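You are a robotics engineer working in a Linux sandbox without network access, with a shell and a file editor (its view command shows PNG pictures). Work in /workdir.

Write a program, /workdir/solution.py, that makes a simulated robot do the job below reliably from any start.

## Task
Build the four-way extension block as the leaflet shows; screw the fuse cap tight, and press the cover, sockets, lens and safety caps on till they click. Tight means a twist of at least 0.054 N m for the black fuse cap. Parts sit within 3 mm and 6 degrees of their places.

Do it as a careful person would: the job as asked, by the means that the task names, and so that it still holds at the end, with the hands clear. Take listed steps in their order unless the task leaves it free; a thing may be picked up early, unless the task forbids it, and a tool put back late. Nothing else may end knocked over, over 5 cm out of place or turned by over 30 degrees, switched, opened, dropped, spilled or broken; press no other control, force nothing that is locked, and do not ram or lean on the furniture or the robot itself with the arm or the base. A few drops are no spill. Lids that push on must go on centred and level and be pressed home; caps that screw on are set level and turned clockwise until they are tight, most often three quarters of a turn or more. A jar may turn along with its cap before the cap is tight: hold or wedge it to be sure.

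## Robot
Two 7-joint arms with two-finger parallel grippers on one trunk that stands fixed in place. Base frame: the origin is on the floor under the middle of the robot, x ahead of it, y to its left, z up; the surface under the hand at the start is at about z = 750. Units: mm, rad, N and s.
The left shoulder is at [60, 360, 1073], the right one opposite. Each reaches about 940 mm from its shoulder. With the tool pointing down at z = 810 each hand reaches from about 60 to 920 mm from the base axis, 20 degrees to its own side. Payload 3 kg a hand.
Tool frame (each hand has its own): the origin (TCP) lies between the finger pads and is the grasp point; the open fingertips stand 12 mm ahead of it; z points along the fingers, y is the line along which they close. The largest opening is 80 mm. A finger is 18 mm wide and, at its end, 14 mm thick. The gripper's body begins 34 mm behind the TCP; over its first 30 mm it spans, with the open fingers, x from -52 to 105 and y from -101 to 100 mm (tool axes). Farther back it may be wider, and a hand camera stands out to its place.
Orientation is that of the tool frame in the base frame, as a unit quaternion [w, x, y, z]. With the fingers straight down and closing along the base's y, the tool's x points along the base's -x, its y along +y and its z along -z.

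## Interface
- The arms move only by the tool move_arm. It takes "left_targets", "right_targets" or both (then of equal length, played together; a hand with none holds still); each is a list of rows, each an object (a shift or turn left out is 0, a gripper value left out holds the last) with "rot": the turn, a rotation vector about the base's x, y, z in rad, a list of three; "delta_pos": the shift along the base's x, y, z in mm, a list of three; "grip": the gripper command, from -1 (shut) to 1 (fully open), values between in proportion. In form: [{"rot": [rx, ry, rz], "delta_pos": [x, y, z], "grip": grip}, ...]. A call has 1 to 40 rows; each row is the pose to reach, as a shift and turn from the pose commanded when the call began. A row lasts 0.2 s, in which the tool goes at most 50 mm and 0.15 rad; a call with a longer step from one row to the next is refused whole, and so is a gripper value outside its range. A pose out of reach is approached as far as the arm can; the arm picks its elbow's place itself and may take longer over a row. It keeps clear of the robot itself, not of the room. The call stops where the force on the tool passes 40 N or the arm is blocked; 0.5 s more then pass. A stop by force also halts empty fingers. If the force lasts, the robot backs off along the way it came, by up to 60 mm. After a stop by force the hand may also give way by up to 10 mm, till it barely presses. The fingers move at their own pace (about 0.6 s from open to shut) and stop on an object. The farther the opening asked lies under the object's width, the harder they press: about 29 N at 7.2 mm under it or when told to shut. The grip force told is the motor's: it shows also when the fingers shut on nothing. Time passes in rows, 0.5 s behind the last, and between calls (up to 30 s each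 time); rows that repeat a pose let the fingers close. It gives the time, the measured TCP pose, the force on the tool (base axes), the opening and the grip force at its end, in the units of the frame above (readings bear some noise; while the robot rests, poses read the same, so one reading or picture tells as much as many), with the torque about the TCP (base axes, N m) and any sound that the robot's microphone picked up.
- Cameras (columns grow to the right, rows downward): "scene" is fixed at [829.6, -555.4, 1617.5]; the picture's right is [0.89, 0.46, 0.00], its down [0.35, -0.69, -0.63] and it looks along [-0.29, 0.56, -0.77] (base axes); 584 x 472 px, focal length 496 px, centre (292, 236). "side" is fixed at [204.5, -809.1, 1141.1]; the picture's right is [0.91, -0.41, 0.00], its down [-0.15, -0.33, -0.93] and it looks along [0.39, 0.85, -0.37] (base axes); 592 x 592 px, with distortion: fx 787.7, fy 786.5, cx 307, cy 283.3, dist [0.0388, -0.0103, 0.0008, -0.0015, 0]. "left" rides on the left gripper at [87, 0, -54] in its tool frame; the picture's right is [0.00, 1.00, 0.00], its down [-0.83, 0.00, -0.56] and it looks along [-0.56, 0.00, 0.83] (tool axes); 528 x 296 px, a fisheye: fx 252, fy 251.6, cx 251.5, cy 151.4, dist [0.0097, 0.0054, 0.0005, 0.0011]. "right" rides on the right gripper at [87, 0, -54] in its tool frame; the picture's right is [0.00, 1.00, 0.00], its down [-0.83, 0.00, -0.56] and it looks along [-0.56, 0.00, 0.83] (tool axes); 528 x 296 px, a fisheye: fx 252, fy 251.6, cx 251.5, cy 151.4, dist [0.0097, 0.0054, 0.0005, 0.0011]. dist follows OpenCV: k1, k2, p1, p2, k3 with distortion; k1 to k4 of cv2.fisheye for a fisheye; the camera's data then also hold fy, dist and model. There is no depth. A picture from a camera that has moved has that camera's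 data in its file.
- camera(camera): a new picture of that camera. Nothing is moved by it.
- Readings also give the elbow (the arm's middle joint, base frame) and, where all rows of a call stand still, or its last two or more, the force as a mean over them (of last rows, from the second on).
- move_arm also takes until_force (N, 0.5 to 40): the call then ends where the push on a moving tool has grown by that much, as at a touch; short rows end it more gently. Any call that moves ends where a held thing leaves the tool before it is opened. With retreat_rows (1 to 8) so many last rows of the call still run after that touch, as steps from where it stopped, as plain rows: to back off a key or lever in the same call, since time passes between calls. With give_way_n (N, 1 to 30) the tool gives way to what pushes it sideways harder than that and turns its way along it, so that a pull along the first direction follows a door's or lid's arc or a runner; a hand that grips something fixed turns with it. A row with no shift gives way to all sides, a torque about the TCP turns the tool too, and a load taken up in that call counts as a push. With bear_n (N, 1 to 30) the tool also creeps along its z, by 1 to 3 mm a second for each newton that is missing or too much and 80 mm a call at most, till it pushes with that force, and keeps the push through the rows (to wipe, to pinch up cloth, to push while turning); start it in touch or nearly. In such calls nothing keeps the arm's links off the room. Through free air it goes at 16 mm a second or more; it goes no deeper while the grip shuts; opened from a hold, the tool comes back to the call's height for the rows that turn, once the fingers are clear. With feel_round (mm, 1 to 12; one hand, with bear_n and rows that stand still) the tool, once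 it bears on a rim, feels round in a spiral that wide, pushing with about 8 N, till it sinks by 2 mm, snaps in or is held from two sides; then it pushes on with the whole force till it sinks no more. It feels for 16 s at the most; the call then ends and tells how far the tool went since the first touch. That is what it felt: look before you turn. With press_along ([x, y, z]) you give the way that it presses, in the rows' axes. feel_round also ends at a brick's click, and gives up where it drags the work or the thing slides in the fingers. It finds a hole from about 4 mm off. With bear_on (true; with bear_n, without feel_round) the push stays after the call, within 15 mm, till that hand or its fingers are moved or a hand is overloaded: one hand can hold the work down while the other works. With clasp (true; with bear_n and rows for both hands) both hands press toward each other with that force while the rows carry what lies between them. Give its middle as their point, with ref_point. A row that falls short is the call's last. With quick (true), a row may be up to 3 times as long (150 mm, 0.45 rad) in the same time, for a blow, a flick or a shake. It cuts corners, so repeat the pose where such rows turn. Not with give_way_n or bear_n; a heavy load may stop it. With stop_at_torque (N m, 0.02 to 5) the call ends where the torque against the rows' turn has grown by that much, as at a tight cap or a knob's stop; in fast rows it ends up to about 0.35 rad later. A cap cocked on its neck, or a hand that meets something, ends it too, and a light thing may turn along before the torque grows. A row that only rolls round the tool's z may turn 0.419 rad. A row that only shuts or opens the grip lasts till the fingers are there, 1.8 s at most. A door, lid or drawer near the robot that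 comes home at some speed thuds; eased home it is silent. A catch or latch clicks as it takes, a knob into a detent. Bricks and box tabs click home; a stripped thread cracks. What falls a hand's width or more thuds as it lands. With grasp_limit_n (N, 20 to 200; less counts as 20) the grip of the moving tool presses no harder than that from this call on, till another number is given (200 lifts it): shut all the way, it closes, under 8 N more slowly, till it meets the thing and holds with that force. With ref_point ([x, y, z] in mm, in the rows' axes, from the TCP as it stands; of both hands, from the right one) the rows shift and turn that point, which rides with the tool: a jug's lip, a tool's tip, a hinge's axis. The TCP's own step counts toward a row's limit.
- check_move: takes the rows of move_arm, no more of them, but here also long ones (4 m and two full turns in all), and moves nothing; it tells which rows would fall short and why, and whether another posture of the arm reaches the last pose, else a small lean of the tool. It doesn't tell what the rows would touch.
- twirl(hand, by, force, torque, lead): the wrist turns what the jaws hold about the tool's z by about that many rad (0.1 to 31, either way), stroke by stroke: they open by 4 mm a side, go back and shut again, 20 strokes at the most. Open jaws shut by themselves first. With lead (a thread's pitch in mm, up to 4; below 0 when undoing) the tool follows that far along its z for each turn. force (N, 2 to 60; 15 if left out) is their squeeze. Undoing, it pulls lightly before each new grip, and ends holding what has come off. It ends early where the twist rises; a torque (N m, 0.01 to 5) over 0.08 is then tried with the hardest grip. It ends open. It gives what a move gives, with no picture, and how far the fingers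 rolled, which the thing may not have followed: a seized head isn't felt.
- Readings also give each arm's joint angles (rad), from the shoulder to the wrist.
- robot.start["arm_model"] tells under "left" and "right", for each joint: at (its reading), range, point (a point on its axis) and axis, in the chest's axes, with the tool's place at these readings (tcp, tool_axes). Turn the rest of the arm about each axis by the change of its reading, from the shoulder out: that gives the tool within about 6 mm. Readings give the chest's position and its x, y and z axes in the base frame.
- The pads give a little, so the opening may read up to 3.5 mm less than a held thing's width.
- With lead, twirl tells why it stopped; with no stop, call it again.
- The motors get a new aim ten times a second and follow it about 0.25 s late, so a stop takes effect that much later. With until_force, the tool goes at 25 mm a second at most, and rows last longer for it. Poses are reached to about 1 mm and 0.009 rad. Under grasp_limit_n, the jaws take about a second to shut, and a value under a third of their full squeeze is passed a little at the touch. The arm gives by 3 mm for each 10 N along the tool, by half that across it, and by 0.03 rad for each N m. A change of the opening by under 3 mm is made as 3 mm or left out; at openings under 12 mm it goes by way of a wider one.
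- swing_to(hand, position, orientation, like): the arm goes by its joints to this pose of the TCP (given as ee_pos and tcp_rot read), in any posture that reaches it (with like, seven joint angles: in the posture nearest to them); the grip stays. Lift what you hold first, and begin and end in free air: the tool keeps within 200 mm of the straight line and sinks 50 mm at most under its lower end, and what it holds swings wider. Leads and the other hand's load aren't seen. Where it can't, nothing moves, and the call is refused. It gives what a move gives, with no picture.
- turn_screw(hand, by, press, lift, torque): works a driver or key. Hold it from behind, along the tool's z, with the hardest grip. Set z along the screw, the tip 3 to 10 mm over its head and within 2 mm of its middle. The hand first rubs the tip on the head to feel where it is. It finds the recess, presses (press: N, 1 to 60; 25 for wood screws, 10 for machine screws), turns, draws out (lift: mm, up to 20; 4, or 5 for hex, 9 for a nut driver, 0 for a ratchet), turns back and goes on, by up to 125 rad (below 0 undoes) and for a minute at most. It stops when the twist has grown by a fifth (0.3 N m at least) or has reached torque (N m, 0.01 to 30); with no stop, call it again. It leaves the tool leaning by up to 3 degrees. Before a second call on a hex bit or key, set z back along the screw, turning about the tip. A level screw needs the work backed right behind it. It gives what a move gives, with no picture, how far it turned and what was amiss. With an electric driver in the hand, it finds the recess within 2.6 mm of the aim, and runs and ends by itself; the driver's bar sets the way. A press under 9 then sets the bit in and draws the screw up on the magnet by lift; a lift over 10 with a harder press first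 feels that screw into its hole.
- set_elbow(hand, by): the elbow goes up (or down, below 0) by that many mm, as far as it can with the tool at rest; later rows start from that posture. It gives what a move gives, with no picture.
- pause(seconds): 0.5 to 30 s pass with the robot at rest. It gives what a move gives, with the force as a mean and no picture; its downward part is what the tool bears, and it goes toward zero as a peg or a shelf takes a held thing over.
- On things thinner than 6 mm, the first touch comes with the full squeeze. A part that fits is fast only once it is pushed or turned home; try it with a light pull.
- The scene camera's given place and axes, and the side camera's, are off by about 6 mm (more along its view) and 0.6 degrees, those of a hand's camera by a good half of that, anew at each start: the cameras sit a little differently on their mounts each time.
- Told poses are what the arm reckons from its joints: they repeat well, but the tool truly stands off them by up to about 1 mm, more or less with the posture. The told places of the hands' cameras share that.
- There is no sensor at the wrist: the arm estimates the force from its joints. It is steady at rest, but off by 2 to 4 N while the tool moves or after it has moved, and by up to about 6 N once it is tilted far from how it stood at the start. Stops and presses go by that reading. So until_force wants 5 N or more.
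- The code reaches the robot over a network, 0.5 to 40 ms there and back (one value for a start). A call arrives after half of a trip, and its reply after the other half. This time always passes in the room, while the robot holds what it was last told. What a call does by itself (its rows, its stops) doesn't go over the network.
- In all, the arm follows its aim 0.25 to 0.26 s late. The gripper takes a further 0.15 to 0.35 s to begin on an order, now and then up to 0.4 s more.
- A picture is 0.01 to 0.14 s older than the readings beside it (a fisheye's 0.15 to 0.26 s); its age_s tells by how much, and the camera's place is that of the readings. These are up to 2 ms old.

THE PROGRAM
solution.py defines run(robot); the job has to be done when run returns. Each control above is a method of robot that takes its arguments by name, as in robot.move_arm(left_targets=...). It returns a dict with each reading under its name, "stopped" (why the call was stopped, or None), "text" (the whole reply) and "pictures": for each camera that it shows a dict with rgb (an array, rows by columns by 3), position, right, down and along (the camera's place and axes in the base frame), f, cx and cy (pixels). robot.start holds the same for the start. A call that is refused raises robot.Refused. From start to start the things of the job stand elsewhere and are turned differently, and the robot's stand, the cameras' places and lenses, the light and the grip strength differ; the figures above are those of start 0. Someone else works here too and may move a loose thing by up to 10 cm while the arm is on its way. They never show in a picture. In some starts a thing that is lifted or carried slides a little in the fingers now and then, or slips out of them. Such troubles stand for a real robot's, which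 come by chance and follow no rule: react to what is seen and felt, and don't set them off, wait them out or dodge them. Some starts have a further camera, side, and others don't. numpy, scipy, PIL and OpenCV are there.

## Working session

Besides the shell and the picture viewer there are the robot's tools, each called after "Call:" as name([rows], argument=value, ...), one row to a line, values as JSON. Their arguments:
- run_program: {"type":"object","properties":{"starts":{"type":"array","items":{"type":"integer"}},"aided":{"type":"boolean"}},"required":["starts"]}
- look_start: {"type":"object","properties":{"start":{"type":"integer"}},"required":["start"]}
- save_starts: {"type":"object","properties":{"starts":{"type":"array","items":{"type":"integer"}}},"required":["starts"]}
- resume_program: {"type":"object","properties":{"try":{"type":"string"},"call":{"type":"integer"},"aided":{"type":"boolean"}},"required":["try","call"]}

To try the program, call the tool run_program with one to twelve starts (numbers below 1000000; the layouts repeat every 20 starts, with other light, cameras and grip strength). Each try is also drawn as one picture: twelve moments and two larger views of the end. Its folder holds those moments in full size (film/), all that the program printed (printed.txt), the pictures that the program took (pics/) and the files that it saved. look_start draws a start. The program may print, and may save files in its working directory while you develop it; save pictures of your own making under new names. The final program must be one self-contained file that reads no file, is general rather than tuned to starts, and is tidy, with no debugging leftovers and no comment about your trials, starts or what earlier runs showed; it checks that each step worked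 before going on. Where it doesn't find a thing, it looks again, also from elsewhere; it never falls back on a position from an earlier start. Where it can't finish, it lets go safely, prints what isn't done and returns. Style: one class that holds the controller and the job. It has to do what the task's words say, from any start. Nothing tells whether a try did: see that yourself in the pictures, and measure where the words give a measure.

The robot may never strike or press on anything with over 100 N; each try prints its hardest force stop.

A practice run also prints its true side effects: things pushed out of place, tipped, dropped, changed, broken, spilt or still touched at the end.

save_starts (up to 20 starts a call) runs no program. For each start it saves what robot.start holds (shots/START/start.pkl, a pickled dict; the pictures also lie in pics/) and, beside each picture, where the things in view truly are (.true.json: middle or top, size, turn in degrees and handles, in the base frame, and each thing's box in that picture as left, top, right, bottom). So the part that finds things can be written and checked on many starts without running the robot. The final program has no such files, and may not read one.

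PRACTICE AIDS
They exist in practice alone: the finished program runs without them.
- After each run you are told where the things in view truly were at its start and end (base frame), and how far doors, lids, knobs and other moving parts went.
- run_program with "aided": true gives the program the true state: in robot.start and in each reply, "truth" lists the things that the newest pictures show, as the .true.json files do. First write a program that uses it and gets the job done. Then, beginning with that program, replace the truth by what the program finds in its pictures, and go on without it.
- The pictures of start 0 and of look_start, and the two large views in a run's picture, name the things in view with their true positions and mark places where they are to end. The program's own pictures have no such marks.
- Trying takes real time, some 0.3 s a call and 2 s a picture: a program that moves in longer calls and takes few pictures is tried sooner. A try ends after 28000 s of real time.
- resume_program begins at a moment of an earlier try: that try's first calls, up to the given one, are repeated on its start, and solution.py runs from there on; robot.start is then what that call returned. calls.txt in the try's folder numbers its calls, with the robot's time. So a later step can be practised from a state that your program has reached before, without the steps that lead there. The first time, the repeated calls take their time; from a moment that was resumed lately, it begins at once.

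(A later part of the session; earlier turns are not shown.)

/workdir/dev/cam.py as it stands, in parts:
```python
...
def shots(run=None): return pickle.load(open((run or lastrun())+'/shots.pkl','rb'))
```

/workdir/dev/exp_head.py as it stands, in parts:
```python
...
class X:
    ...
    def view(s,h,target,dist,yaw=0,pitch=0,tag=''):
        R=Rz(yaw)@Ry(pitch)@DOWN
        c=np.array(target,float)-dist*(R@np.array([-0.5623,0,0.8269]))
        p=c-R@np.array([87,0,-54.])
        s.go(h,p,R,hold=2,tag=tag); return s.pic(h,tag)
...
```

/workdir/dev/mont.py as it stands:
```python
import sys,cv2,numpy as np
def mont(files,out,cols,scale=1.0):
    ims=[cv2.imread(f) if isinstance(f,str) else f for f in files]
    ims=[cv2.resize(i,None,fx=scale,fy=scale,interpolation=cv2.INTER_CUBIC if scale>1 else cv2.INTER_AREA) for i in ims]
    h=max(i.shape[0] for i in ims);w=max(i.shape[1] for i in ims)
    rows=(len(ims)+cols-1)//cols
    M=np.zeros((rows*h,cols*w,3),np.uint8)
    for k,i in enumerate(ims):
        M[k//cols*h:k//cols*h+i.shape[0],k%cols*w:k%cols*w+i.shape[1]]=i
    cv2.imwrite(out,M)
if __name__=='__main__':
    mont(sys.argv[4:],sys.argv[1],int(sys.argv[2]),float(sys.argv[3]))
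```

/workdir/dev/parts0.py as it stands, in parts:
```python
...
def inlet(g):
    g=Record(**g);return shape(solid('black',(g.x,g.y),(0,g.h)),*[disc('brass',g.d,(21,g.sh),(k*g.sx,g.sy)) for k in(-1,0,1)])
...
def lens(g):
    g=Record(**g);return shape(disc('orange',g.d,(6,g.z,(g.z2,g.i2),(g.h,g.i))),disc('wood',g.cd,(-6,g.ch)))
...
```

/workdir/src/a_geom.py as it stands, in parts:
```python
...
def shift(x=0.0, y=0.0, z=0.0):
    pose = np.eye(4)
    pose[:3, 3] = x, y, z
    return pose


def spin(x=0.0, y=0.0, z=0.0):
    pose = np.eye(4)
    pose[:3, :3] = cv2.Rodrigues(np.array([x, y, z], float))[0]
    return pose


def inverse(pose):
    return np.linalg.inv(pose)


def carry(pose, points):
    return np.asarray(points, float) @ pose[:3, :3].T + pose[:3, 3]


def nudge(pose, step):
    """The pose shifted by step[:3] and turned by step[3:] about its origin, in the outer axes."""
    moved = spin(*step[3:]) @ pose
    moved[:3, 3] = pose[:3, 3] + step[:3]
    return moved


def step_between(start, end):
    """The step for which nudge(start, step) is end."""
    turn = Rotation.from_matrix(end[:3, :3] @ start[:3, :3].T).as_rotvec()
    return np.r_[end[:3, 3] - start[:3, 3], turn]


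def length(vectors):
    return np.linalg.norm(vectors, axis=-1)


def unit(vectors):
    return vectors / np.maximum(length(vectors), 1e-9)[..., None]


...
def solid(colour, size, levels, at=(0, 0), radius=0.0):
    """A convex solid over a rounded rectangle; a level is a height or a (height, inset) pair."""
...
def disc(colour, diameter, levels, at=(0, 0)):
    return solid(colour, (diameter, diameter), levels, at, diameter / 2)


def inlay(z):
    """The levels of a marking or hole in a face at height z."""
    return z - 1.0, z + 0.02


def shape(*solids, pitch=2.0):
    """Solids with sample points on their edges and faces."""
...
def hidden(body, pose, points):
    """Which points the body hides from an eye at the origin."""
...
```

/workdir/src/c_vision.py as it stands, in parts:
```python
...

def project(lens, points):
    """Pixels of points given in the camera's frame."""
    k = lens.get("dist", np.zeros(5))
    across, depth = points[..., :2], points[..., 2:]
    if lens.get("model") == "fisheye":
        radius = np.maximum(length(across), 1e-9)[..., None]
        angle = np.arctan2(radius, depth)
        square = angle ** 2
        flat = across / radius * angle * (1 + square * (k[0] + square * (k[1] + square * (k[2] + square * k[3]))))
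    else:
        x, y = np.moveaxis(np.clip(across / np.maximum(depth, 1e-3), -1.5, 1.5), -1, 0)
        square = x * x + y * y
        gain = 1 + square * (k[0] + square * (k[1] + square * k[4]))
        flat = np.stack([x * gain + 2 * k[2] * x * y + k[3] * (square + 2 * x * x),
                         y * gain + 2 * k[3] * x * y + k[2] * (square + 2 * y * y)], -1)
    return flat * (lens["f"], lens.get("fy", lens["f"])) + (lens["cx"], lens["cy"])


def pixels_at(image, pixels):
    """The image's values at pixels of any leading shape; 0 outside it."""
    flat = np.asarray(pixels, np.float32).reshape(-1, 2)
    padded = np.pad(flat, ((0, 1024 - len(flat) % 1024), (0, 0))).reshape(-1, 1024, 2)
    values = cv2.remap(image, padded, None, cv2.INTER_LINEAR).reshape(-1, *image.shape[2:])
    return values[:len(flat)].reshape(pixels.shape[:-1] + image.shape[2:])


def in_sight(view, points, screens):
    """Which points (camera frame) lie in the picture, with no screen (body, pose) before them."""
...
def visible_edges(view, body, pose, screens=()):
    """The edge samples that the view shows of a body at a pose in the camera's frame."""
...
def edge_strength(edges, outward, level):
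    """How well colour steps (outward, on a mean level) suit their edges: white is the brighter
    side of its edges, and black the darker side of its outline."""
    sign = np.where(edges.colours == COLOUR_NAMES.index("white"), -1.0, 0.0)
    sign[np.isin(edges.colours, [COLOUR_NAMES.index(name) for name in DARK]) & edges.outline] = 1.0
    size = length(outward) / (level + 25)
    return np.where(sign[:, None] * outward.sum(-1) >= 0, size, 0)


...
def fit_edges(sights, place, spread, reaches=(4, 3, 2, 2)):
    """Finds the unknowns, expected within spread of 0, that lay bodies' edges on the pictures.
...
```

View /workdir/tmp/m.png

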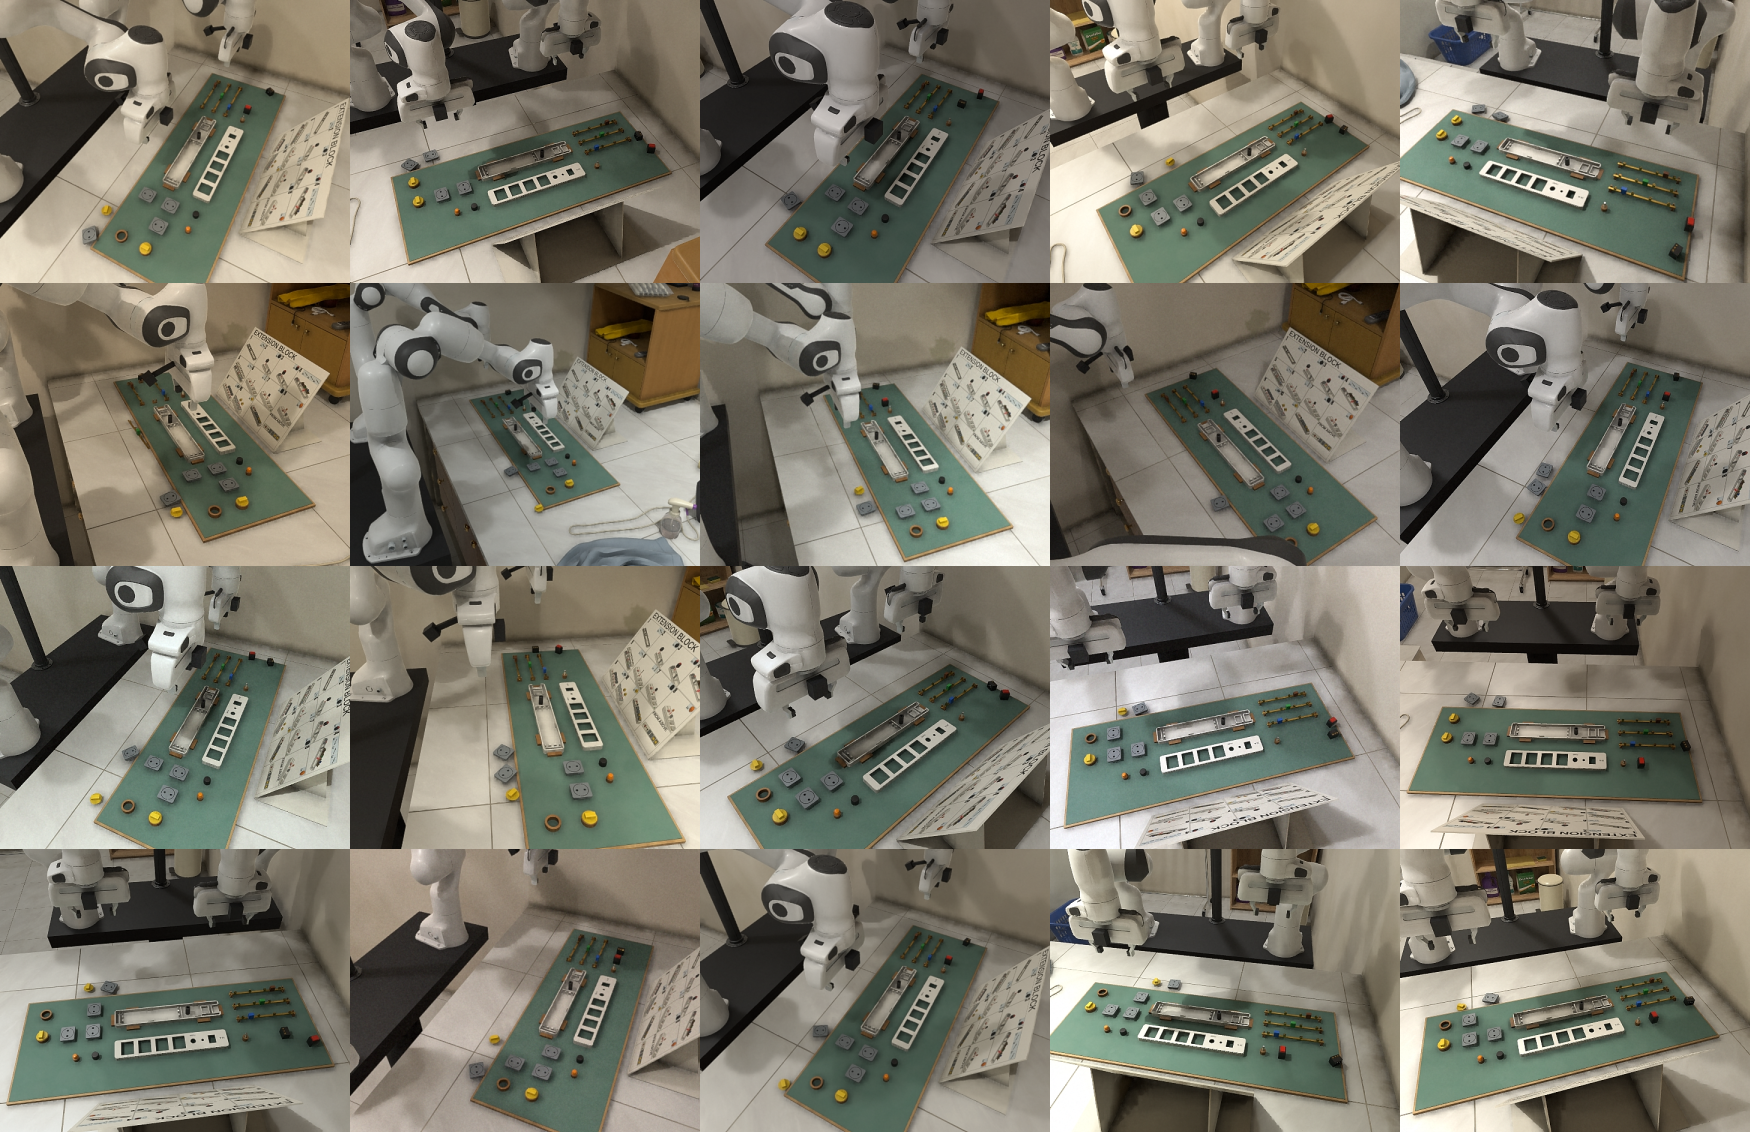

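```bash
cd /workdir && cat > src/b_kit.py <<'E'
# ------------------------------------------------------------------------------------ kit
# A part's frame has its origin under its middle, z up and y along the block, toward the inlet.

COLOURS = {"white": (190, 210, 197), "grey": (110, 125, 119), "black": (38, 42, 37), "hole": (20, 23, 21),
           "red": (160, 40, 23), "orange": (190, 115, 32), "yellow": (190, 172, 45), "wood": (125, 100, 66),
           "brass": (130, 113, 44), "brown": (84, 56, 33), "green": (45, 138, 58), "blue": (53, 104, 191),
           "steel": (109, 122, 109), "sand": (130, 134, 108), "mat": (75, 105, 92), "window": None}
COLOUR_NAMES = list(COLOURS)
WINDOWS = (22, -28, -78, -128)
TABLE_Z = 750
BOARD_THICKNESS = 12
BOARD_LOW, BOARD_HIGH = np.array([-110, -450]), np.array([225, 450])
DOWN = np.diag([-1.0, 1.0, -1.0, 1.0])
MOUNT = shift(86.5, 0, -53.5) @ spin(y=-np.arctan2(87, 128)) @ spin(z=np.pi / 2)


def base_shape():
    solids = [solid("white", (58, 330), (0, 3), radius=7.5), solid("white", (44, 2.5), (0, 15.8), (0, -163.75)),
              solid("white", (32.1, 26.1), (2, 11.8), (0, 120)), solid("window", (28.5, 22.5), inlay(11.8), (0, 120)),
              solid("white", (33.8, 2), (2, 11.6), (0, 141.4)),
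              disc("black", 14.3, (2, 32.7), (0, 64)), disc("hole", 8.6, inlay(32.7), (0, 64))]
    for side in (1, -1):
        solids += [solid("white", (2.5, 316), (0, 15.8), (side * 27.75, 0)),
                   solid("white", (7.4, 2.5), (0, 15.8), (side * 18.3, 163.75)),
                   solid("white", (2.2, 21), (2, 11.6), (side * 15.8, 152)),
                   solid("white", (44, 3), (2, 10.8), (0, side * 97.15 - 53))]
        solids += [solid("white", (5.4, 4), (2, 11.3), (x, side * 88.25 - 53)) for x in (7.5, -7.5)]
    return shape(*solids, pitch=3)


def cover_shape():
    return shape(solid("white", (58, 330), (0, 15), radius=7.5), solid("window", (27.2, 21.1), inlay(15), (0, 120)),
                 disc("window", 7.6, inlay(15), (0, 92)), disc("window", 15.7, inlay(15), (0, 64)),
                 *[solid("window", (43, 37), inlay(15), (0, y)) for y in WINDOWS], pitch=3)


def mark(colour, point, size, hole=False):
    """What gives a part away in a picture: a blob of a colour, or a hole in that colour."""
    return Record(colour=colour, point=np.array(point, float), size=size, hole=hole)


def hold(across, width, floor, at=(0, 0), cost=0.0):
    """A way to pinch a part across its x or y, with the fingertips no lower than floor."""
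    return Record(frame=shift(*at, floor) @ spin(z=np.pi / 2 * (across == "x")), width=width, cost=cost)


def part(name, body, sign, holds, turns, travel, perch=None, clicks=False, housed=None):
    """A kind of part.  It looks the same at so many turns about z, sinks by travel into its place,
    and may wait in a holder: perch above the mat, or looking like the shape housed."""
    stances = [(body, shift(z=z)) for z in (0, -BOARD_THICKNESS, perch) if z is not None]
    return Record(name=name, body=body, mark=sign, holds=holds, turns=turns, travel=travel, clicks=clicks,
                  stances=stances + [(housed, np.eye(4))] * bool(housed))


def rail(colour, y):
    body = shape(solid(colour, (9.8, 15.7), (0, 19.5), (0, y)), solid("brass", (6, 190), (0, 3)),
                 *[solid("brass", (4.1, 8.2), (2, 11.5), (0, clip)) for clip in (-75, -25, 25, 75)])
    return part(colour + " rail", body, mark(colour, (0, y, 14), 14), [hold("y", 16, 12.5, (0, y))],
                turns=1 if y else 2, travel=9, perch=6)


ROUND = 24
FUSE_SOLIDS = disc("steel", 6.2, (0, 6.5)), disc("sand", 5.7, (6.5, 25.5)), disc("steel", 6.2, (25.5, 32))
BASE = part("base", base_shape(), mark("black", (0, 64, 22), 17), [], turns=1, travel=0)
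INLET = part("inlet", shape(solid("black", (28, 20), (0, 22)),
                            *[disc("brass", 3.4, (21, 23.2), (x, -5)) for x in (-8, 0, 8)], pitch=1.5),
             mark("black", (0, 0, 12), 26), [hold("x", 28, 14.3), hold("y", 20, 11, cost=0.5)], turns=1, travel=13)
SWITCH = part("switch", shape(solid("black", (26, 20), (0, 30)), solid("red", (21, 15.3), (28, 34), radius=1)),
              mark("red", (0, 0, 33), 18), [hold("x", 26, 16), hold("y", 20, 24, cost=1.5)], turns=2, travel=9)
BROWN, GREEN, BLUE = rail("brown", 50), rail("green", 0), rail("blue", -50)
COVER = part("cover", cover_shape(), mark("white", (0, 64, 15), 16, hole=True),
             [hold("x", 58, 3), hold("y", 13, 9, (0, -3), cost=1)], turns=1, travel=9, clicks=True)
FUSE = part("fuse", shape(*FUSE_SOLIDS, pitch=1), mark("sand", (0, 0, 20), 8), [hold("y", 6, 22)], ROUND, travel=19,
            housed=shape(*FUSE_SOLIDS, disc("wood", 17, (0, 13)), pitch=1.5))
FUSE_CAP = part("fuse cap", shape(disc("black", 21, (0, 14, (17, 0.8))), pitch=1.5), mark("black", (0, 0, 9), 21),
                [hold("y", 21, 5)], ROUND, travel=6)
LENS = part("lens", shape(disc("orange", 6.4, (0, 6)), disc("orange", 13, (6, 13.6, (16, 1.3), (17.6, 3.3))), pitch=1),
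            mark("orange", (0, 0, 13), 13), [hold("x", 13, 7.5)], ROUND, travel=6, perch=6, clicks=True)
SOCKET = part("socket", shape(solid("grey", (41.6, 35.6), (0, 6)), solid("grey", (48, 42), (6, 14), radius=4),
                              *[disc("hole", 5.8, inlay(14), (x, 0)) for x in (-9.5, 9.5)], pitch=1.5),
              mark("grey", (9.5, 0, 14), 6, hole=True), [hold("x", 48, 7.5), hold("y", 42, 7.5)],
              turns=2, travel=6, clicks=True)
SAFETY_CAP = part("safety cap", shape(disc("yellow", 33, (10, 13)), solid("yellow", (24, 11), (12, 23), radius=1),
                                      *[disc("yellow", 4.6, (0, 10), (x, 0)) for x in (-9.5, 9.5)], pitch=1.5),
                  mark("yellow", (0, 0, 15), 30), [hold("y", 11.5, 15)], turns=2, travel=10, perch=3, clicks=True)

LEAFLET = [(INLET, shift(0, 153, 3)), (SWITCH, shift(0, 120, 3)),
           (BROWN, shift(-15, -53, 3)), (GREEN, shift(0, -53, 3)), (BLUE, shift(15, -53, 3)),
           (COVER, shift(0, 0, 16)), (FUSE, shift(0, 64, 14)), (FUSE_CAP, shift(0, 64, 31)), (LENS, shift(0, 92, 25)),
           *[(SOCKET, shift(0, y, 25)) for y in WINDOWS], *[(SAFETY_CAP, shift(0, y, 29)) for y in WINDOWS[2:]]]

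FINGER = shape(solid("black", (20, 16), (-9, 11), (0, 7)), solid("white", (23, 24), (-45, -7), (0, 16)), pitch=5)
OPEN_PADS = shape(*[solid("black", (18.95, 8.86), (-5.2, 8.9), (0, y)) for y in (-44.43, 44.43)], pitch=1)
OPEN_PADS.weights *= np.abs(OPEN_PADS.points[:, 1]) > 42


E
python3 - <<'E'
s=open('/workdir/src/c_vision.py').read()
s=s.replace('''    sign = np.where(edges.colours == COLOUR_NAMES.index("white"), -1.0, 0.0)
    sign[np.isin(edges.colours, [COLOUR_NAMES.index(name) for name in DARK]) & edges.outline] = 1.0
''','''    names = np.array(COLOUR_NAMES)[edges.colours]
    sign = 1.0 * ((names == "hole") | (names == "window") | (names == "black") & edges.outline) - (names == "white")
''').replace('''side of its edges, and black the darker side of its outline."""''','''side of its edges, a hole the darker one, and black the darker side of its outline."""''')
s=s.replace('''def project(lens''','''def view_of(picture):
    """A picture made ready for measuring, with its camera where the picture tells."""
    eye = shift(*picture["position"])
    eye[:3, :3] = Rotation.from_matrix(np.c_[picture["right"], picture["down"], picture["along"]]).as_matrix()
    image = cv2.GaussianBlur(picture["rgb"].astype(np.float32), (0, 0), 0.6)
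    valid = np.zeros(image.shape[:2], np.float32)
    valid[4:-4, 4:-4] = 1
    if picture.get("model") == "fisheye":
        rows, columns = np.indices(valid.shape)
        valid[np.hypot(columns - picture["cx"], rows - picture["cy"]) > 1.06 * picture["f"]] = 0
    return Record(lens=picture, eye=eye, image=image, valid=valid, gain=np.ones(3), screens=[])


def white_balance(view):
    """The gains that give the green mat in a view its known colour."""
    values = view.image[view.valid > 0]
    green = values[(values[:, 1] > 1.04 * values[:, ::2].max(1)) & (values[:, 1] > 30)]
    return np.divide(COLOURS["mat"], np.median(green, 0)) if len(green) > 500 else np.ones(3)


def project(lens''')
s+='''
def sight(view, body, others=()):
    """What fit_edges needs of a body in a view; the fingers and others (body, pose) may hide it."""
    back = inverse(view.eye)
    return view, body, [(screen, back @ pose) for screen, pose in [*view.screens, *others]]


def likeness(values, colour):
    """How likely, from 0 to 1, balanced pixels show a colour in some light or shade."""
    def closeness(name):
        tone = np.array(COLOURS[name], float)
        shade = np.clip(values @ tone / (tone @ tone), *{"black": (0, 1.5), "hole": (0, 3)}.get(name, (0.35, 1.6)))
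        slack = (0.035 + 0.1 * np.ptp(tone) / tone.max()) * shade * length(tone) + 3
        return np.exp(-0.5 * (length(values - shade[..., None] * tone) / slack) ** 2)
    own = closeness(colour)
    return own / np.maximum(own + 0.1, 1.1 * closeness("mat") ** 2 / (own + 0.01) * (colour != "mat"))


def colour_score(view, points, colours, seen):
    """How well the picture bears out the colours of the seen face points (last axis but one)."""
    values = pixels_at(view.image, project(view.lens, points)) * view.gain
    total = weight = 0.0
    for colour in set(colours.astype(int)) - {COLOUR_NAMES.index("window")}:
        mine = colours == colour
        count = seen[..., mine].sum(-1)
        hits = (likeness(values[..., mine, :], COLOUR_NAMES[colour]) * seen[..., mine]).sum(-1)
        total, weight = total + hits / np.maximum(count, 1) ** 0.6, weight + count ** 0.4
    return total / np.maximum(weight, 1)


def colour_match(view, body, screens, pose):
    """The colour score of a body at a pose in the camera's frame."""
    points = carry(pose, body.faces[:, :3])
    return colour_score(view, points, body.faces[:, 6], in_sight(view, points, [(body, pose), *screens]))


def measure(views, body, pose, spread, others=(), reaches=(4, 3, 2, 2)):
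    """The body's pose near the given one, with a score from 0 to 1 for how well the views show it."""
    sights = [sight(view, body, others) for view in views]
    backs = [inverse(view.eye) for view in views]
    fit = fit_edges(sights, lambda step: [back @ nudge(pose, step) for back in backs], spread, reaches)
    pose = nudge(pose, fit.unknowns)
    colour = np.mean([colour_match(*seen, back @ pose) for seen, back in zip(sights, backs)])
    return Record(body=body, pose=pose, score=fit.quality * colour * min(1, fit.support / 8))


def spots_of(view, sign, centre, radius):
    """Places like a mark in the level plane round centre, the likeliest first."""
    ticks = np.arange(-radius - sign.size, radius + sign.size, sign.size / 4)
    grid = np.stack([*np.meshgrid(ticks, ticks), np.zeros((len(ticks),) * 2)], -1) + centre
    points = carry(inverse(view.eye), grid)
    inner = cv2.GaussianBlur(pixels_at(view.image, project(view.lens, points)), (0, 0), 0.7) * view.gain
    ring = np.array([np.roll(inner, offset, (0, 1))
                     for offset in ((4, 0), (3, 3), (0, 4), (-3, 3), (-4, 0), (-3, -3), (0, -4), (3, -3))])
    steps = length(ring) - length(inner) if sign.hole else length(ring - inner)
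    contrast = np.sort(steps / (length(ring) + length(inner) + 30), axis=0)[:4].mean(0)
    rating = cv2.GaussianBlur(contrast * likeness(np.median(ring, 0) if sign.hole else inner, sign.colour), (0, 0), 1.2)
    peaks = (rating == cv2.dilate(rating, np.ones((7, 7)))) & (rating > 0.02) & (length(grid - centre) < radius)
    peaks[peaks] = in_sight(view, points[peaks], sight(view, None)[2])
    return grid[peaks][np.argsort(-rating[peaks])]


def likely_poses(view, body, rest, anchor, spot):
    """Turns a resting body about its point anchor, held near spot; gives (rating, pose), best first."""
    offset = carry(rest, anchor)
    count = int(np.clip(1.5 * length((carry(rest, body.corners) - offset)[:, :2]).max(), 24, 240))
    poses = np.array([shift(*spot) @ spin(z=yaw) @ shift(*-offset) @ rest
                      for yaw in np.arange(count) * 2 * np.pi / count])
    back, faces = inverse(view.eye), body.faces[::1 + len(body.faces) // 1000]
    points = np.array([carry(back @ pose, faces[:, :3]) for pose in poses])
    facing = dot(faces[:, 3:6] @ (back @ poses)[:, :3, :3].transpose(0, 2, 1), unit(points)) < -0.3
    colours = colour_score(view, points, faces[:, 6], facing)
    slips = np.array([(x, y, 0) for x in np.linspace(-3, 3, 7) for y in np.linspace(-3, 3, 7)])
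    rated = []
    for n in np.argsort(-colours)[:30 if colours.max() > 0.25 else 0]:
        edges = visible_edges(view, body, back @ poses[n])
        pixels = project(view.lens, carry(back, carry(poses[n], edges.points)[:, None] + slips))
        outside, inside = (pixels_at(view.image, pixels + side * edges.across[:, None]) for side in (1.5, -1.5))
        strength = np.minimum(edge_strength(edges, outside - inside, (outside + inside).mean(-1) / 2), 0.8)
        fits = edges.weights @ strength / max(edges.weights.sum(), 4)
        rated.append((fits.max() * colours[n], shift(*slips[fits.argmax()]) @ poses[n]))
    return sorted(rated, key=lambda pair: -pair[0])


def search(view, kind, centre, radius, others=(), tries=4):
    """Parts of a kind that the view shows within radius of a point on the mat, the clearest first.

    Marks on others (body, pose) are passed over."""
    eye, found = view.eye[:3, 3], []
    for spot in spots_of(view, kind.mark, centre + (0, 0, kind.mark.point[2]), radius)[:3 * tries]:
        beyond = carry(inverse(view.eye), [spot + 20 * unit(spot - eye)])
        taken = [*others, *[(item.body, item.pose) for item in found if item.score > CLEAR]]
        if len(found) == tries or any(hidden(body, inverse(view.eye) @ pose, beyond)[0] for body, pose in taken):
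            continue
        guesses = []
        for body, rest in kind.stances:
            height = centre[2] + carry(rest, kind.mark.point)[2]
            place = eye + (spot - eye) * (height - eye[2]) / (spot[2] - eye[2])
            guesses += [(*guess, body) for guess in likely_poses(view, body, rest, kind.mark.point, place)[:3]]
        fits = [measure([view], body, pose, FLAT, others)
                for _, pose, body in sorted(guesses, key=lambda guess: -guess[0])[:9]]
        if fits:
            found.append(max(fits, key=lambda item: item.score))
    return sorted(found, key=lambda item: -item.score)


'''
s=s.replace("vision\n\ndef view_of","vision\n\nCLEAR = 0.3\nFLAT = (4, 4, 0.01, 1e-4, 1e-4, 0.15)\n\n\ndef view_of")
open('/workdir/src/c_vision.py','w').write(s)
E
cat > dev/lib2.py <<'E'
import sys,pickle,glob,time,re,json
exec(''.join(open(f).read() for f in sorted(glob.glob('/workdir/src/[a-d]_*.py'))))
from mont import mont
np.set_printoptions(precision=2,suppress=True,linewidth=200)
KINDS={'inlet':INLET,'switch':SWITCH,'brown':BROWN,'green c':GREEN,'blue c':BLUE,'cover':COVER,'cartridge':FUSE,'fuse cap':FUSE_CAP,'lens':LENS,'socket':SOCKET,'safety':SAFETY_CAP,'block base':BASE}
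def kind_of(t):
    for k,v in KINDS.items():
        if k in t['name']: return v
def tpose(t): return shift(*t['centre'][:2],t['foot_top_z'][0])@spin(z=(t['yaw']+90)*DEG)
def load(run): return pickle.load(open(glob.glob(f'/workdir/runs/{run}*/shots.pkl')[0],'rb'))
MM=pickle.load(open('/workdir/dev/mounts.pkl','rb'))
def loadv(run):
    d=glob.glob(f'/workdir/runs/{run}*')[0];S=load(run)
    L=[(eval(re.search(r' pos (\[.*?\])',l).group(1)),float(re.search(r' op (\S+)',l).group(1))) for l in open(d+'/printed.txt') if ' pos ' in l]
    k=-1;j=0;V={};G={}
    for l in open(d+'/calls.txt'):
        if 'camera' not in l:k+=1
        else:
            v=view_of(S[j]['pic']);v.hand=S[j]['cam'];v.tool=v.eye@inverse(MOUNT);v.tool[:3,3]=L[k][0];v.eye=v.tool@MM.get((run,v.hand),MOUNT);v.tag=S[j]['tag'];v.opening=L[k][1]
            v.gain=G.setdefault(v.hand,white_balance(v));v.screens=[(FINGER,v.tool@spin(z=a)@shift(y=L[k][1]/2)) for a in (0,np.pi)];V[v.tag]=v;j+=1
    return V,S[-1]
def draw(v,items,scale=3,crop=None,gain=1.0):
    im=cv2.resize(np.clip(v.lens['rgb'][...,::-1]*gain,0,255).astype(np.uint8),None,fx=scale,fy=scale,interpolation=cv2.INTER_CUBIC)
    c=None
    for n,(body,T) in enumerate(items):
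        e=visible_edges(v,body,inverse(v.eye)@T,sight(v,body,items[:n]+items[n+1:])[2])
        for p,o in zip(e.pixels,e.outline):
            q=np.round((p+.5)*scale-.5).astype(int);cv2.circle(im,tuple(map(int,q)),1 if scale>2 else 0,((0,0,255) if o else (255,255,0)) if n==0 else (255,0,255),-1)
        if c is None: c=project(v.lens,carry(inverse(v.eye)@T,body.corners.mean(0)))
    if crop: im=cv2.getRectSubPix(im,(int(crop[0]*scale),int(crop[1]*scale)),tuple(map(float,np.round(c*scale))))
    return im[::-1,::-1].copy()
E
cat > dev/t3.py <<'E'
from lib2 import *
for n in sys.argv[1:]:
    V,tr=loadv(f'006_start{n}');T=[t for t in tr['T'] if kind_of(t)]
    for tag in ('left_ov0','left_ov1','right_ov0','right_ov1'):
        v=V[tag];c=np.r_[v.tool[:2,3]+(60,0),762];out=[];t0=time.time()
        for k in KINDS.values():
            F=search(v,k,c,330,tries=6 if k is SOCKET else 3)
            mine=[t for t in T if kind_of(t) is k and length(carry(tpose(t),k.mark.point)-c)<330 and in_sight(v,carry(inverse(v.eye)@tpose(t),[k.mark.point]),sight(v,None)[2])[0]]
            s=''
            for t in mine:
                g=[f for f in F if length(f.pose[:2,3]-t['centre'][:2])<15]
                if not g: s+=' MISS';continue
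                e=step_between(tpose(t),g[0].pose);p=360/k.turns;y=(e[5]/DEG+p/2)%p-p/2
                s+=f' {g[0].score:.2f}'+(f'(d{length(e[:3]):.0f})' if length(e[:3])>4 else '')+(f'(y{y:.0f})' if abs(y)>8 else '')
            bad=[f.score for f in F if all(length(f.pose[:2,3]-t['centre'][:2])>=15 for t in T if kind_of(t) is k)]
            if bad and max(bad)>.15: s+=f' !{max(bad):.2f}'
            if s: out.append(k.name+s)
        print(n,tag,round(time.time()-t0),'; '.join(out),flush=True)
E
cd dev; export OMP_NUM_THREADS=1 OPENBLAS_NUM_THREADS=1; python3 t3.py 20 23 > ../tmp/a & python3 t3.py 25 31 > ../tmp/b; wait; cat ../tmp/a ../tmp/b
```

```text
20 left_ov0 15 inlet 0.52 !0.18; switch 0.58(d17); brown rail MISS !0.28; green rail 0.65; blue rail 0.60; cover MISS !0.41; fuse MISS; fuse cap !0.39; lens !0.34; socket !0.46; safety cap !0.15; base 0.40(d17)
20 left_ov1 12 inlet MISS !0.53; switch 0.56(d19); brown rail 0.66; green rail 0.28; blue rail 0.55; cover MISS !0.38; fuse MISS !0.16; fuse cap !0.55; lens !0.38; socket !0.31; safety cap !0.16; base MISS
20 right_ov0 12 cover !0.17; fuse !0.30; fuse cap 0.61(d16) !0.20; lens 0.67 !0.39; socket 0.64 0.61(d15) 0.65 !0.28; safety cap 0.73 !0.15; base !0.15
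20 right_ov1 12 inlet !0.16; cover !0.36; fuse !0.39; fuse cap 0.53(d17) !0.19; lens 0.40(d13) !0.38; socket 0.75 0.55(d5) 0.66 0.50 !0.31; safety cap 0.59 0.70 !0.16; base 0.24(d15)
23 left_ov0 15 inlet 0.51 !0.17; switch 0.53(d14); brown rail MISS !0.21; green rail 0.71; blue rail 0.62; cover MISS !0.47; fuse MISS !0.19; fuse cap !0.44; lens !0.36; socket !0.28; base MISS !0.20
23 left_ov1 17 inlet 0.67(d18) !0.31; switch 0.57(d17); brown rail MISS !0.22; green rail 0.66; blue rail 0.64; cover MISS !0.44; fuse MISS !0.21; fuse cap !0.40; lens !0.40; socket !0.44; safety cap !0.21; base MISS !0.20
23 right_ov0 15 inlet !0.17; fuse !0.16; fuse cap 0.58(d17) !0.23; lens 0.70 !0.41; socket 0.67 0.57 0.70 !0.47; safety cap 0.72 !0.19
23 right_ov1 14 inlet !0.20; cover !0.32; fuse !0.30; fuse cap 0.60(d19) !0.18; lens 0.37(d11) !0.29; socket 0.57 0.74 0.68 MISS !0.43; safety cap 0.58 0.70(d5); base 0.32(d11)
25 left_ov0 13 inlet 0.78 !0.19; switch 0.54(d15); brown rail MISS !0.32; green rail 0.30; blue rail 0.62; cover MISS !0.46; fuse MISS !0.15; fuse cap !0.36; lens !0.37; socket !0.31; safety cap !0.15; base 0.43(d17) !0.20
25 left_ov1 12 inlet 0.29(d13) !0.27; switch 0.62(d17); brown rail 0.66; green rail 0.44; blue rail 0.66; cover !0.38; fuse MISS !0.31; fuse cap !0.62; lens !0.41; socket !0.40; safety cap !0.18; base MISS
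25 right_ov0 12 inlet !0.17; cover !0.34; fuse !0.28; fuse cap 0.56(d16); lens 0.67 !0.28; socket 0.65(d13) 0.54(d15) 0.68 !0.50; safety cap 0.73
25 right_ov1 12 inlet !0.16; green rail 0.46; cover !0.33; fuse !0.28; fuse cap 0.52(d18) !0.23; lens 0.39(d12) !0.32; socket 0.71 0.56 MISS 0.52 !0.45; safety cap 0.58 0.69; base 0.31(d11)
31 left_ov0 13 inlet 0.66 !0.24; switch 0.52(d16); brown rail MISS !0.26; green rail 0.67; blue rail 0.62; cover MISS !0.40; fuse MISS; fuse cap !0.36; lens !0.32; socket !0.43; base 0.43(d16)
31 left_ov1 15 inlet 0.65 !0.44; brown rail 0.65; green rail 0.39; blue rail 0.59; cover !0.38; fuse MISS !0.24; fuse cap !0.46; lens !0.39; socket !0.37; base MISS
31 right_ov0 13 fuse !0.17; fuse cap 0.58(d16) !0.23; lens 0.62 !0.41; socket 0.63 0.59 0.76 !0.48; safety cap 0.74
31 right_ov1 14 inlet !0.21; cover !0.31; fuse !0.27; fuse cap 0.57(d18) !0.23; lens 0.59 !0.35; socket 0.65 0.59 0.64 0.63(d16) !0.42; safety cap 0.62 0.70(d21) !0.16; base 0.24(d14)
```

```bash
cd /workdir/dev && cat > t4.py <<'E'
from lib2 import *
ims=[]
for n in (20,23):
    V,tr=loadv(f'006_start{n}');T=[t for t in tr['T'] if kind_of(t)]
    for tag in ('left_ov0','right_ov1','left_cal1'):
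        v=V[tag];out=[]
        for t in T:
            k=kind_of(t);P=tpose(t);body=k.stances[-1][0]
            if not in_sight(v,carry(inverse(v.eye)@P,[k.mark.point]),sight(v,None)[2])[0]: continue
            f=measure([v],body,P,FLAT);c=colour_match(*sight(v,body),inverse(v.eye)@f.pose)
            sp=spots_of(v,k.mark,np.r_[v.tool[:2,3]+(60,0),762+k.mark.point[2]],330)
            d=length(project(v.lens,carry(inverse(v.eye),sp))-project(v.lens,carry(inverse(v.eye)@P,k.mark.point)))
            out.append(f'{k.name} q{f.score/max(c,.01):.2f} c{c:.2f} rank {d.argmin() if len(d) else -1}/{d.min() if len(d) else -1:.0f}px')
        print(n,tag,v.gain,'; '.join(out))
        if tag!='left_cal1' and n==23:
            ims.append(v.lens['rgb'][::-1,::-1,::-1])
            for cs in (('white','grey','black'),('wood','brass','brown'),('orange','yellow','red'),('sand','mat','steel')):
                ims.append((np.stack([likeness(v.image*v.gain,c) for c in cs[::-1]],-1)*255).astype(np.uint8)[::-1,::-1])
            ims.append(draw(v,[(kind_of(t).stances[-1][0],tpose(t)) for t in T],1))
mont(ims,'../tmp/m.png',3)
E
python3 t4.py
```

```text
20 left_ov0 [1.23 1.39 1.42] inlet q0.66 c0.80 rank 0/1px; brown rail q0.76 c0.82 rank 10/2px; green rail q0.76 c0.83 rank 0/1px; blue rail q0.75 c0.79 rank 0/1px; switch q0.59 c0.73 rank 0/1px; fuse q0.60 c0.75 rank 38/6px; cover q0.72 c0.88 rank 1/1px; base q0.43 c0.83 rank 2/1px
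20 right_ov1 [1.46 1.6  1.63] inlet q0.81 c0.42 rank 2/77px; green rail q0.62 c0.72 rank 0/247px; blue rail q0.65 c0.74 rank -1/-1px; switch q0.72 c0.45 rank 0/243px; fuse q0.82 c0.82 rank 59/46px; cover q0.80 c0.90 rank 16/34px; fuse cap q0.75 c0.48 rank 0/3px; lens q0.81 c0.73 rank 0/4px; socket q0.94 c0.82 rank 3/1px; socket q0.48 c0.80 rank 0/2px; socket q0.86 c0.77 rank 6/1px; socket q0.64 c0.77 rank 9/1px; safety cap q0.76 c0.78 rank 1/2px; safety cap q0.78 c0.88 rank 0/3px; base q0.57 c0.79 rank 3/2px
20 left_cal1 [1.23 1.39 1.42] inlet q0.86 c0.52 rank 2/3px; brown rail q0.72 c0.88 rank 4/7px; green rail q0.65 c0.87 rank 0/7px; blue rail q0.65 c0.86 rank 0/5px; switch q0.61 c0.67 rank 0/3px; fuse q0.72 c0.85 rank 33/1px; cover q0.77 c0.90 rank 2/1px; fuse cap q0.67 c0.39 rank 2/2px; base q0.69 c0.80 rank 4/5px
23 left_ov0 [1.21 1.38 1.4 ] inlet q0.87 c0.71 rank 0/4px; brown rail q0.80 c0.81 rank 12/2px; green rail q0.83 c0.82 rank 0/0px; blue rail q0.79 c0.79 rank 0/1px; switch q0.55 c0.73 rank 0/2px; fuse q0.76 c0.78 rank 45/4px; cover q0.90 c0.89 rank 1/1px; base q0.65 c0.82 rank 3/2px
23 right_ov1 [0.94 1.11 1.15] inlet q0.74 c0.63 rank 2/78px; green rail q0.54 c0.70 rank -1/-1px; blue rail q0.51 c0.72 rank -1/-1px; fuse q0.79 c0.77 rank 83/48px; cover q0.71 c0.86 rank 4/41px; fuse cap q0.73 c0.58 rank 0/3px; lens q0.75 c0.72 rank 0/3px; socket q0.64 c0.88 rank 0/1px; socket q0.84 c0.86 rank 3/0px; socket q0.81 c0.83 rank 10/0px; socket q0.80 c0.76 rank 8/1px; safety cap q0.66 c0.87 rank 1/3px; safety cap q0.78 c0.89 rank 0/3px; base q0.52 c0.81 rank 2/2px
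23 left_cal1 [1.21 1.38 1.4 ] inlet q0.81 c0.79 rank 1/6px; brown rail q0.75 c0.81 rank 8/9px; green rail q0.73 c0.88 rank 0/7px; blue rail q0.74 c0.87 rank 0/4px; switch q0.81 c0.48 rank 0/3px; fuse q0.79 c0.84 rank 45/2px; cover q0.86 c0.91 rank 1/1px; fuse cap q0.85 c0.51 rank 3/2px; lens q0.61 c0.73 rank 21/109px; base q0.75 c0.80 rank 5/5px
```

View /workdir/tmp/m.png

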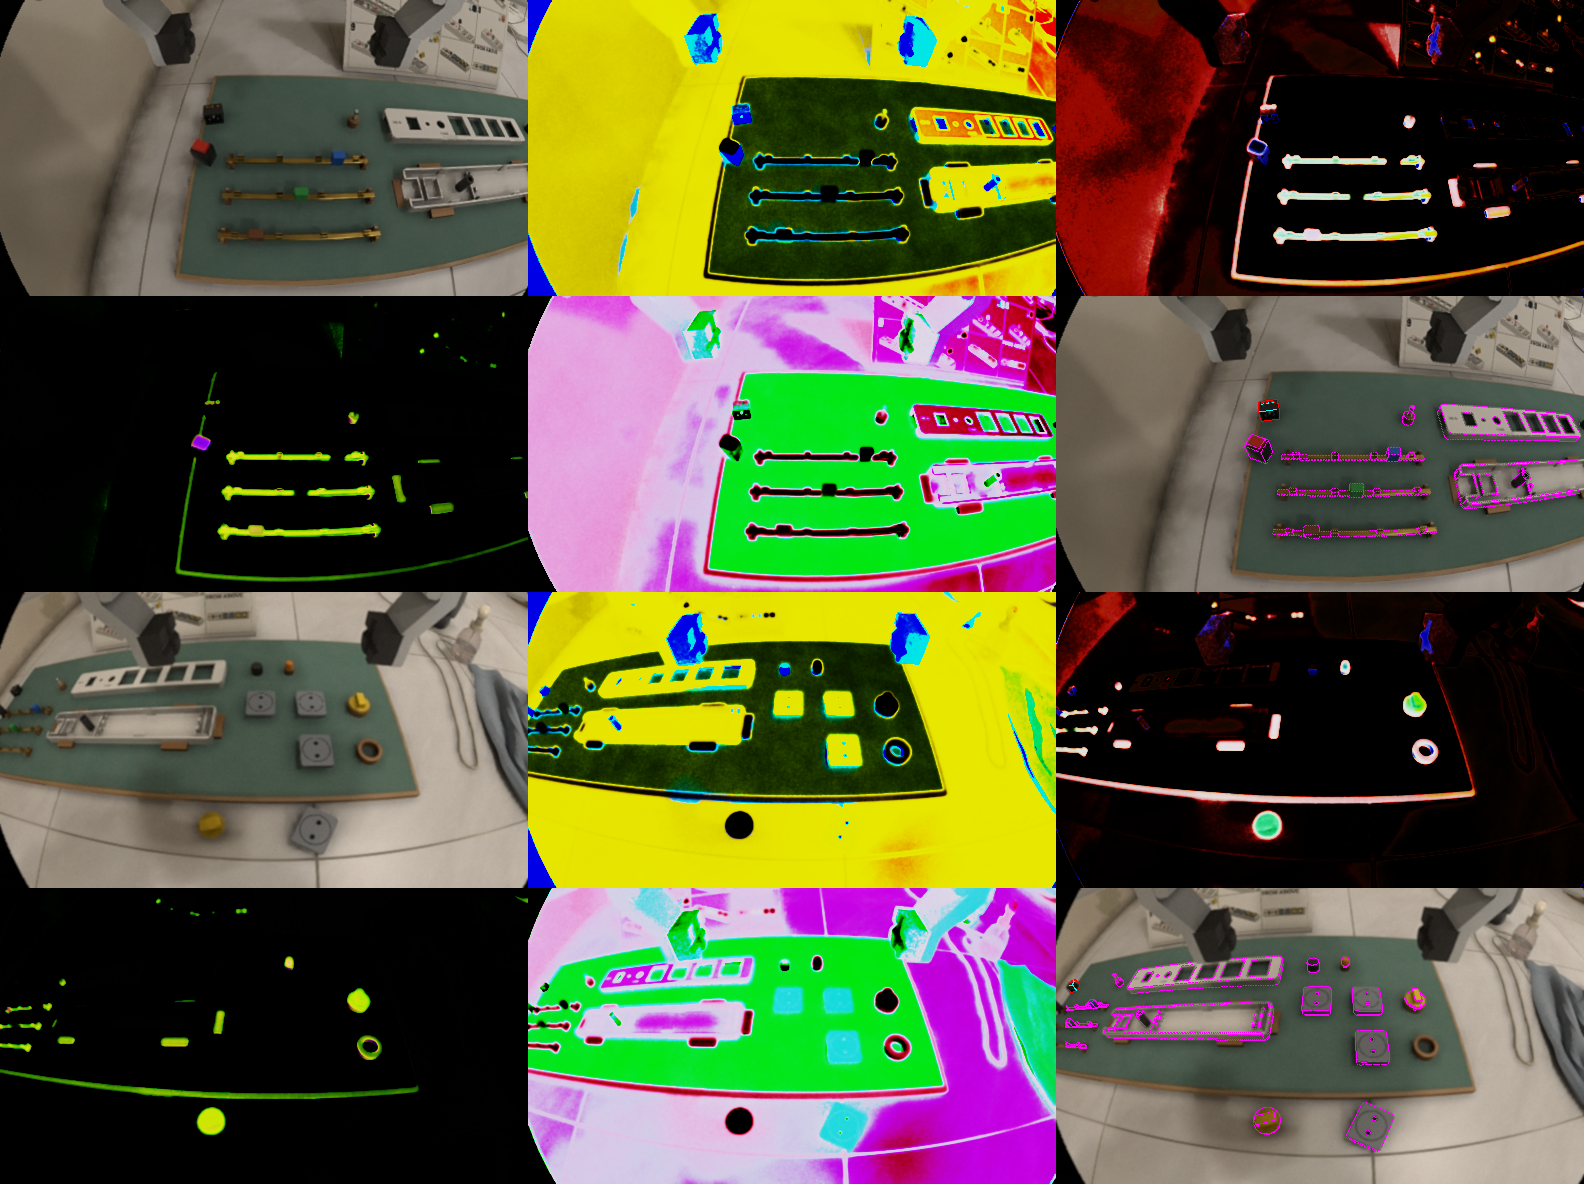

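```bash
cd /workdir/dev && cat > t5.py <<'E'
from lib2 import *
C={}
for n in (20,23,24,25,28,31):
    V,tr=loadv(f'006_start{n}');T=[t for t in tr['T'] if kind_of(t) and not t['tilt']]
    for tag,v in V.items():
        g=np.array([(x,y,0) for x in (-85,190) for y in range(-400,400,10)])+tr['B'];p=carry(inverse(v.eye),g);ok=in_sight(v,p,sight(v,None)[2])&(length(p)<330)
        C.setdefault((n,v.hand,'mat'),[]).append(pixels_at(v.image,project(v.lens,p[ok])))
        for t in T:
            k=kind_of(t);P=tpose(t);body=k.stances[-1][0];c=carry(inverse(v.eye)@P,[k.mark.point])
            if length(c)>280 or not in_sight(v,c,sight(v,None)[2])[0]: continue
            f=measure([v],body,P,FLAT)
            if f.score<.25: continue
            Q=inverse(v.eye)@f.pose;p=carry(Q,body.faces[:,:3]);ok=in_sight(v,p,[(body,Q)]+sight(v,None)[2])
            e=visible_edges(v,body,Q);px=project(v.lens,p);ok&=length(px[:,None]-e.pixels[e.outline]).min(1)>2
            for ci in np.unique(body.faces[ok,6]): C.setdefault((n,v.hand,COLOUR_NAMES[int(ci)]),[]).append(pixels_at(v.image,px[ok&(body.faces[:,6]==ci)]))
C={k:np.vstack(v) for k,v in C.items()};pickle.dump(C,open('cols.pkl','wb'))
E
python3 t5.py; cat > t6.py <<'E'
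from lib2 import *
C=pickle.load(open('cols.pkl','rb'));ims=[]
for mode in ('mat','white'):
    im=np.full((700,800,3),255,np.uint8)
    for c in COLOUR_NAMES[:-1]:
        A=[]
        for (n,h,cc),a in C.items():
            if cc!=c: continue
            m=np.median(C[n,h,'mat'],0);w=np.median(C[n,h,'white'],0)
            g=np.array([70,90,82])/m if mode=='mat' else (1/w)*90/(m/w)[1]
            A.append(a[np.random.randint(len(a),size=150)]*g)
        A=np.vstack(A);L=np.log(A+10);f=np.c_[L[:,0]-L[:,1],L[:,2]-L[:,1],L.mean(1)]
        w,U=np.linalg.eigh(np.cov(f[:,:2].T))
        print(mode,c,np.median(A,0).round(),np.median(f,0),np.sqrt(w).round(3)*100,U[:,1],np.percentile(A.mean(1),[1,50,99]).round())
        col=tuple(map(int,np.random.RandomState(len(c)*7+ord(c[1])+ord(c[-1])).randint(0,220,3)))
        for p in f: cv2.circle(im,(int(330+p[0]*300),int(230-p[1]*300)),1,col,-1)
        p=np.median(f,0);cv2.putText(im,c,(int(345+p[0]*300),int(230-p[1]*300)),0,.5,(0,0,0))
    ims.append(im)
mont(ims,'../tmp/m.png',2)
E
python3 t6.py
```

```text
mat white [117. 116. 109.] [ 0.01 -0.05  4.82] [2.  3.1] [-0.59  0.81] [ 39. 114. 207.]
mat grey [78. 82. 83.] [-0.04  0.02  4.51] [2.1 2.8] [0.6 0.8] [ 28.  81. 128.]
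mat black [23. 23. 21.] [-0.03 -0.08  3.47] [ 4.  10.3] [-1.   -0.01] [ 6. 22. 58.]
mat hole [9. 8. 7.] [-0.01 -0.02  2.9 ] [3.7 4.8] [-0.71  0.7 ] [ 0.  8. 70.]
mat red [112.  28.  17.] [ 1.11 -0.27  3.91] [ 6.3 29.9] [-0.93  0.36] [18. 54. 83.]
mat orange [113.  62.  12.] [ 0.52 -1.12  4.06] [ 2.5 22.3] [-0.16  0.99] [ 36.  63. 121.]
mat yellow [114.  93.  23.] [ 0.18 -1.11  4.31] [ 2.2 26.4] [-0.09  1.  ] [ 35.  77. 156.]
mat wood [56. 41. 25.] [ 0.25 -0.39  3.89] [3.4 6.9] [-0.6  0.8] [17. 41. 82.]
mat brass [86. 67. 25.] [ 0.21 -0.8   4.15] [ 7.6 15.3] [-0.21  0.98] [ 22.  59. 192.]
mat brown [56. 37. 22.] [ 0.37 -0.38  3.84] [ 5.2 12.4] [-0.63  0.77] [15. 39. 73.]
mat green [23. 68. 28.] [-0.79 -0.69  3.81] [ 8.1 24.6] [-0.92 -0.39] [ 17.  39. 102.]
mat blue [20. 43. 82.] [-0.55  0.57  3.96] [ 5.2 18.5] [-0.8  0.6] [28. 48. 94.]
mat steel [105. 109. 104.] [-0.01 -0.05  4.73] [3.8 6.3] [-0.82 -0.57] [ 51. 104. 145.]
mat sand [83. 77. 62.] [ 0.07 -0.18  4.43] [1.7 6.8] [-0.84  0.55] [ 46.  74. 126.]
mat mat [70. 90. 82.] [-0.22 -0.08  4.5 ] [1.2 1.4] [-0.48  0.88] [ 47.  80. 109.]
white white [116. 116. 115.] [-0.    0.    4.83] [2.  3.1] [-0.51  0.86] [ 39. 116. 212.]
white grey [72. 77. 84.] [-0.05  0.07  4.47] [2.3 3. ] [0.53 0.85] [ 26.  78. 133.]
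white black [22. 23. 22.] [-0.04 -0.05  3.48] [4.2 9.5] [-1.   -0.05] [ 6. 23. 58.]
white hole [8. 8. 7.] [-0.02 -0.    2.9 ] [3.8 6.1] [-0.58  0.81] [ 0.  8. 79.]
white red [111.  28.  18.] [ 1.12 -0.26  3.91] [ 6.3 30.3] [-0.93  0.37] [18. 54. 81.]
white orange [107.  61.  13.] [ 0.5  -1.06  4.05] [ 2.8 23.5] [-0.17  0.99] [ 35.  60. 119.]
white yellow [116.  97.  26.] [ 0.16 -1.07  4.36] [ 2.  26.7] [-0.09  1.  ] [ 35.  79. 155.]
white wood [56. 41. 26.] [ 0.25 -0.36  3.89] [3.5 7.3] [-0.57  0.82] [18. 41. 83.]
white brass [87. 68. 26.] [ 0.2  -0.78  4.16] [ 8.5 16.3] [-0.2   0.98] [ 21.  60. 201.]
white brown [56. 38. 24.] [ 0.36 -0.35  3.86] [ 5.2 12.3] [-0.61  0.79] [18. 39. 75.]
white green [28. 72. 34.] [-0.81 -0.66  3.94] [ 8.3 23.4] [-0.91 -0.41] [ 17.  45. 100.]
white blue [20. 43. 86.] [-0.55  0.61  3.97] [ 5.2 19.2] [-0.78  0.62] [21. 49. 96.]
white steel [103. 103. 102.] [-0.02 -0.02  4.72] [4.  6.6] [-0.81 -0.59] [ 52. 103. 146.]
white sand [84. 78. 66.] [ 0.06 -0.15  4.45] [1.7 6.7] [-0.84  0.55] [ 47.  75. 127.]
white mat [69. 90. 86.] [-0.24 -0.04  4.51] [1.9 7.2] [-0.96  0.27] [ 48.  82. 112.]
```

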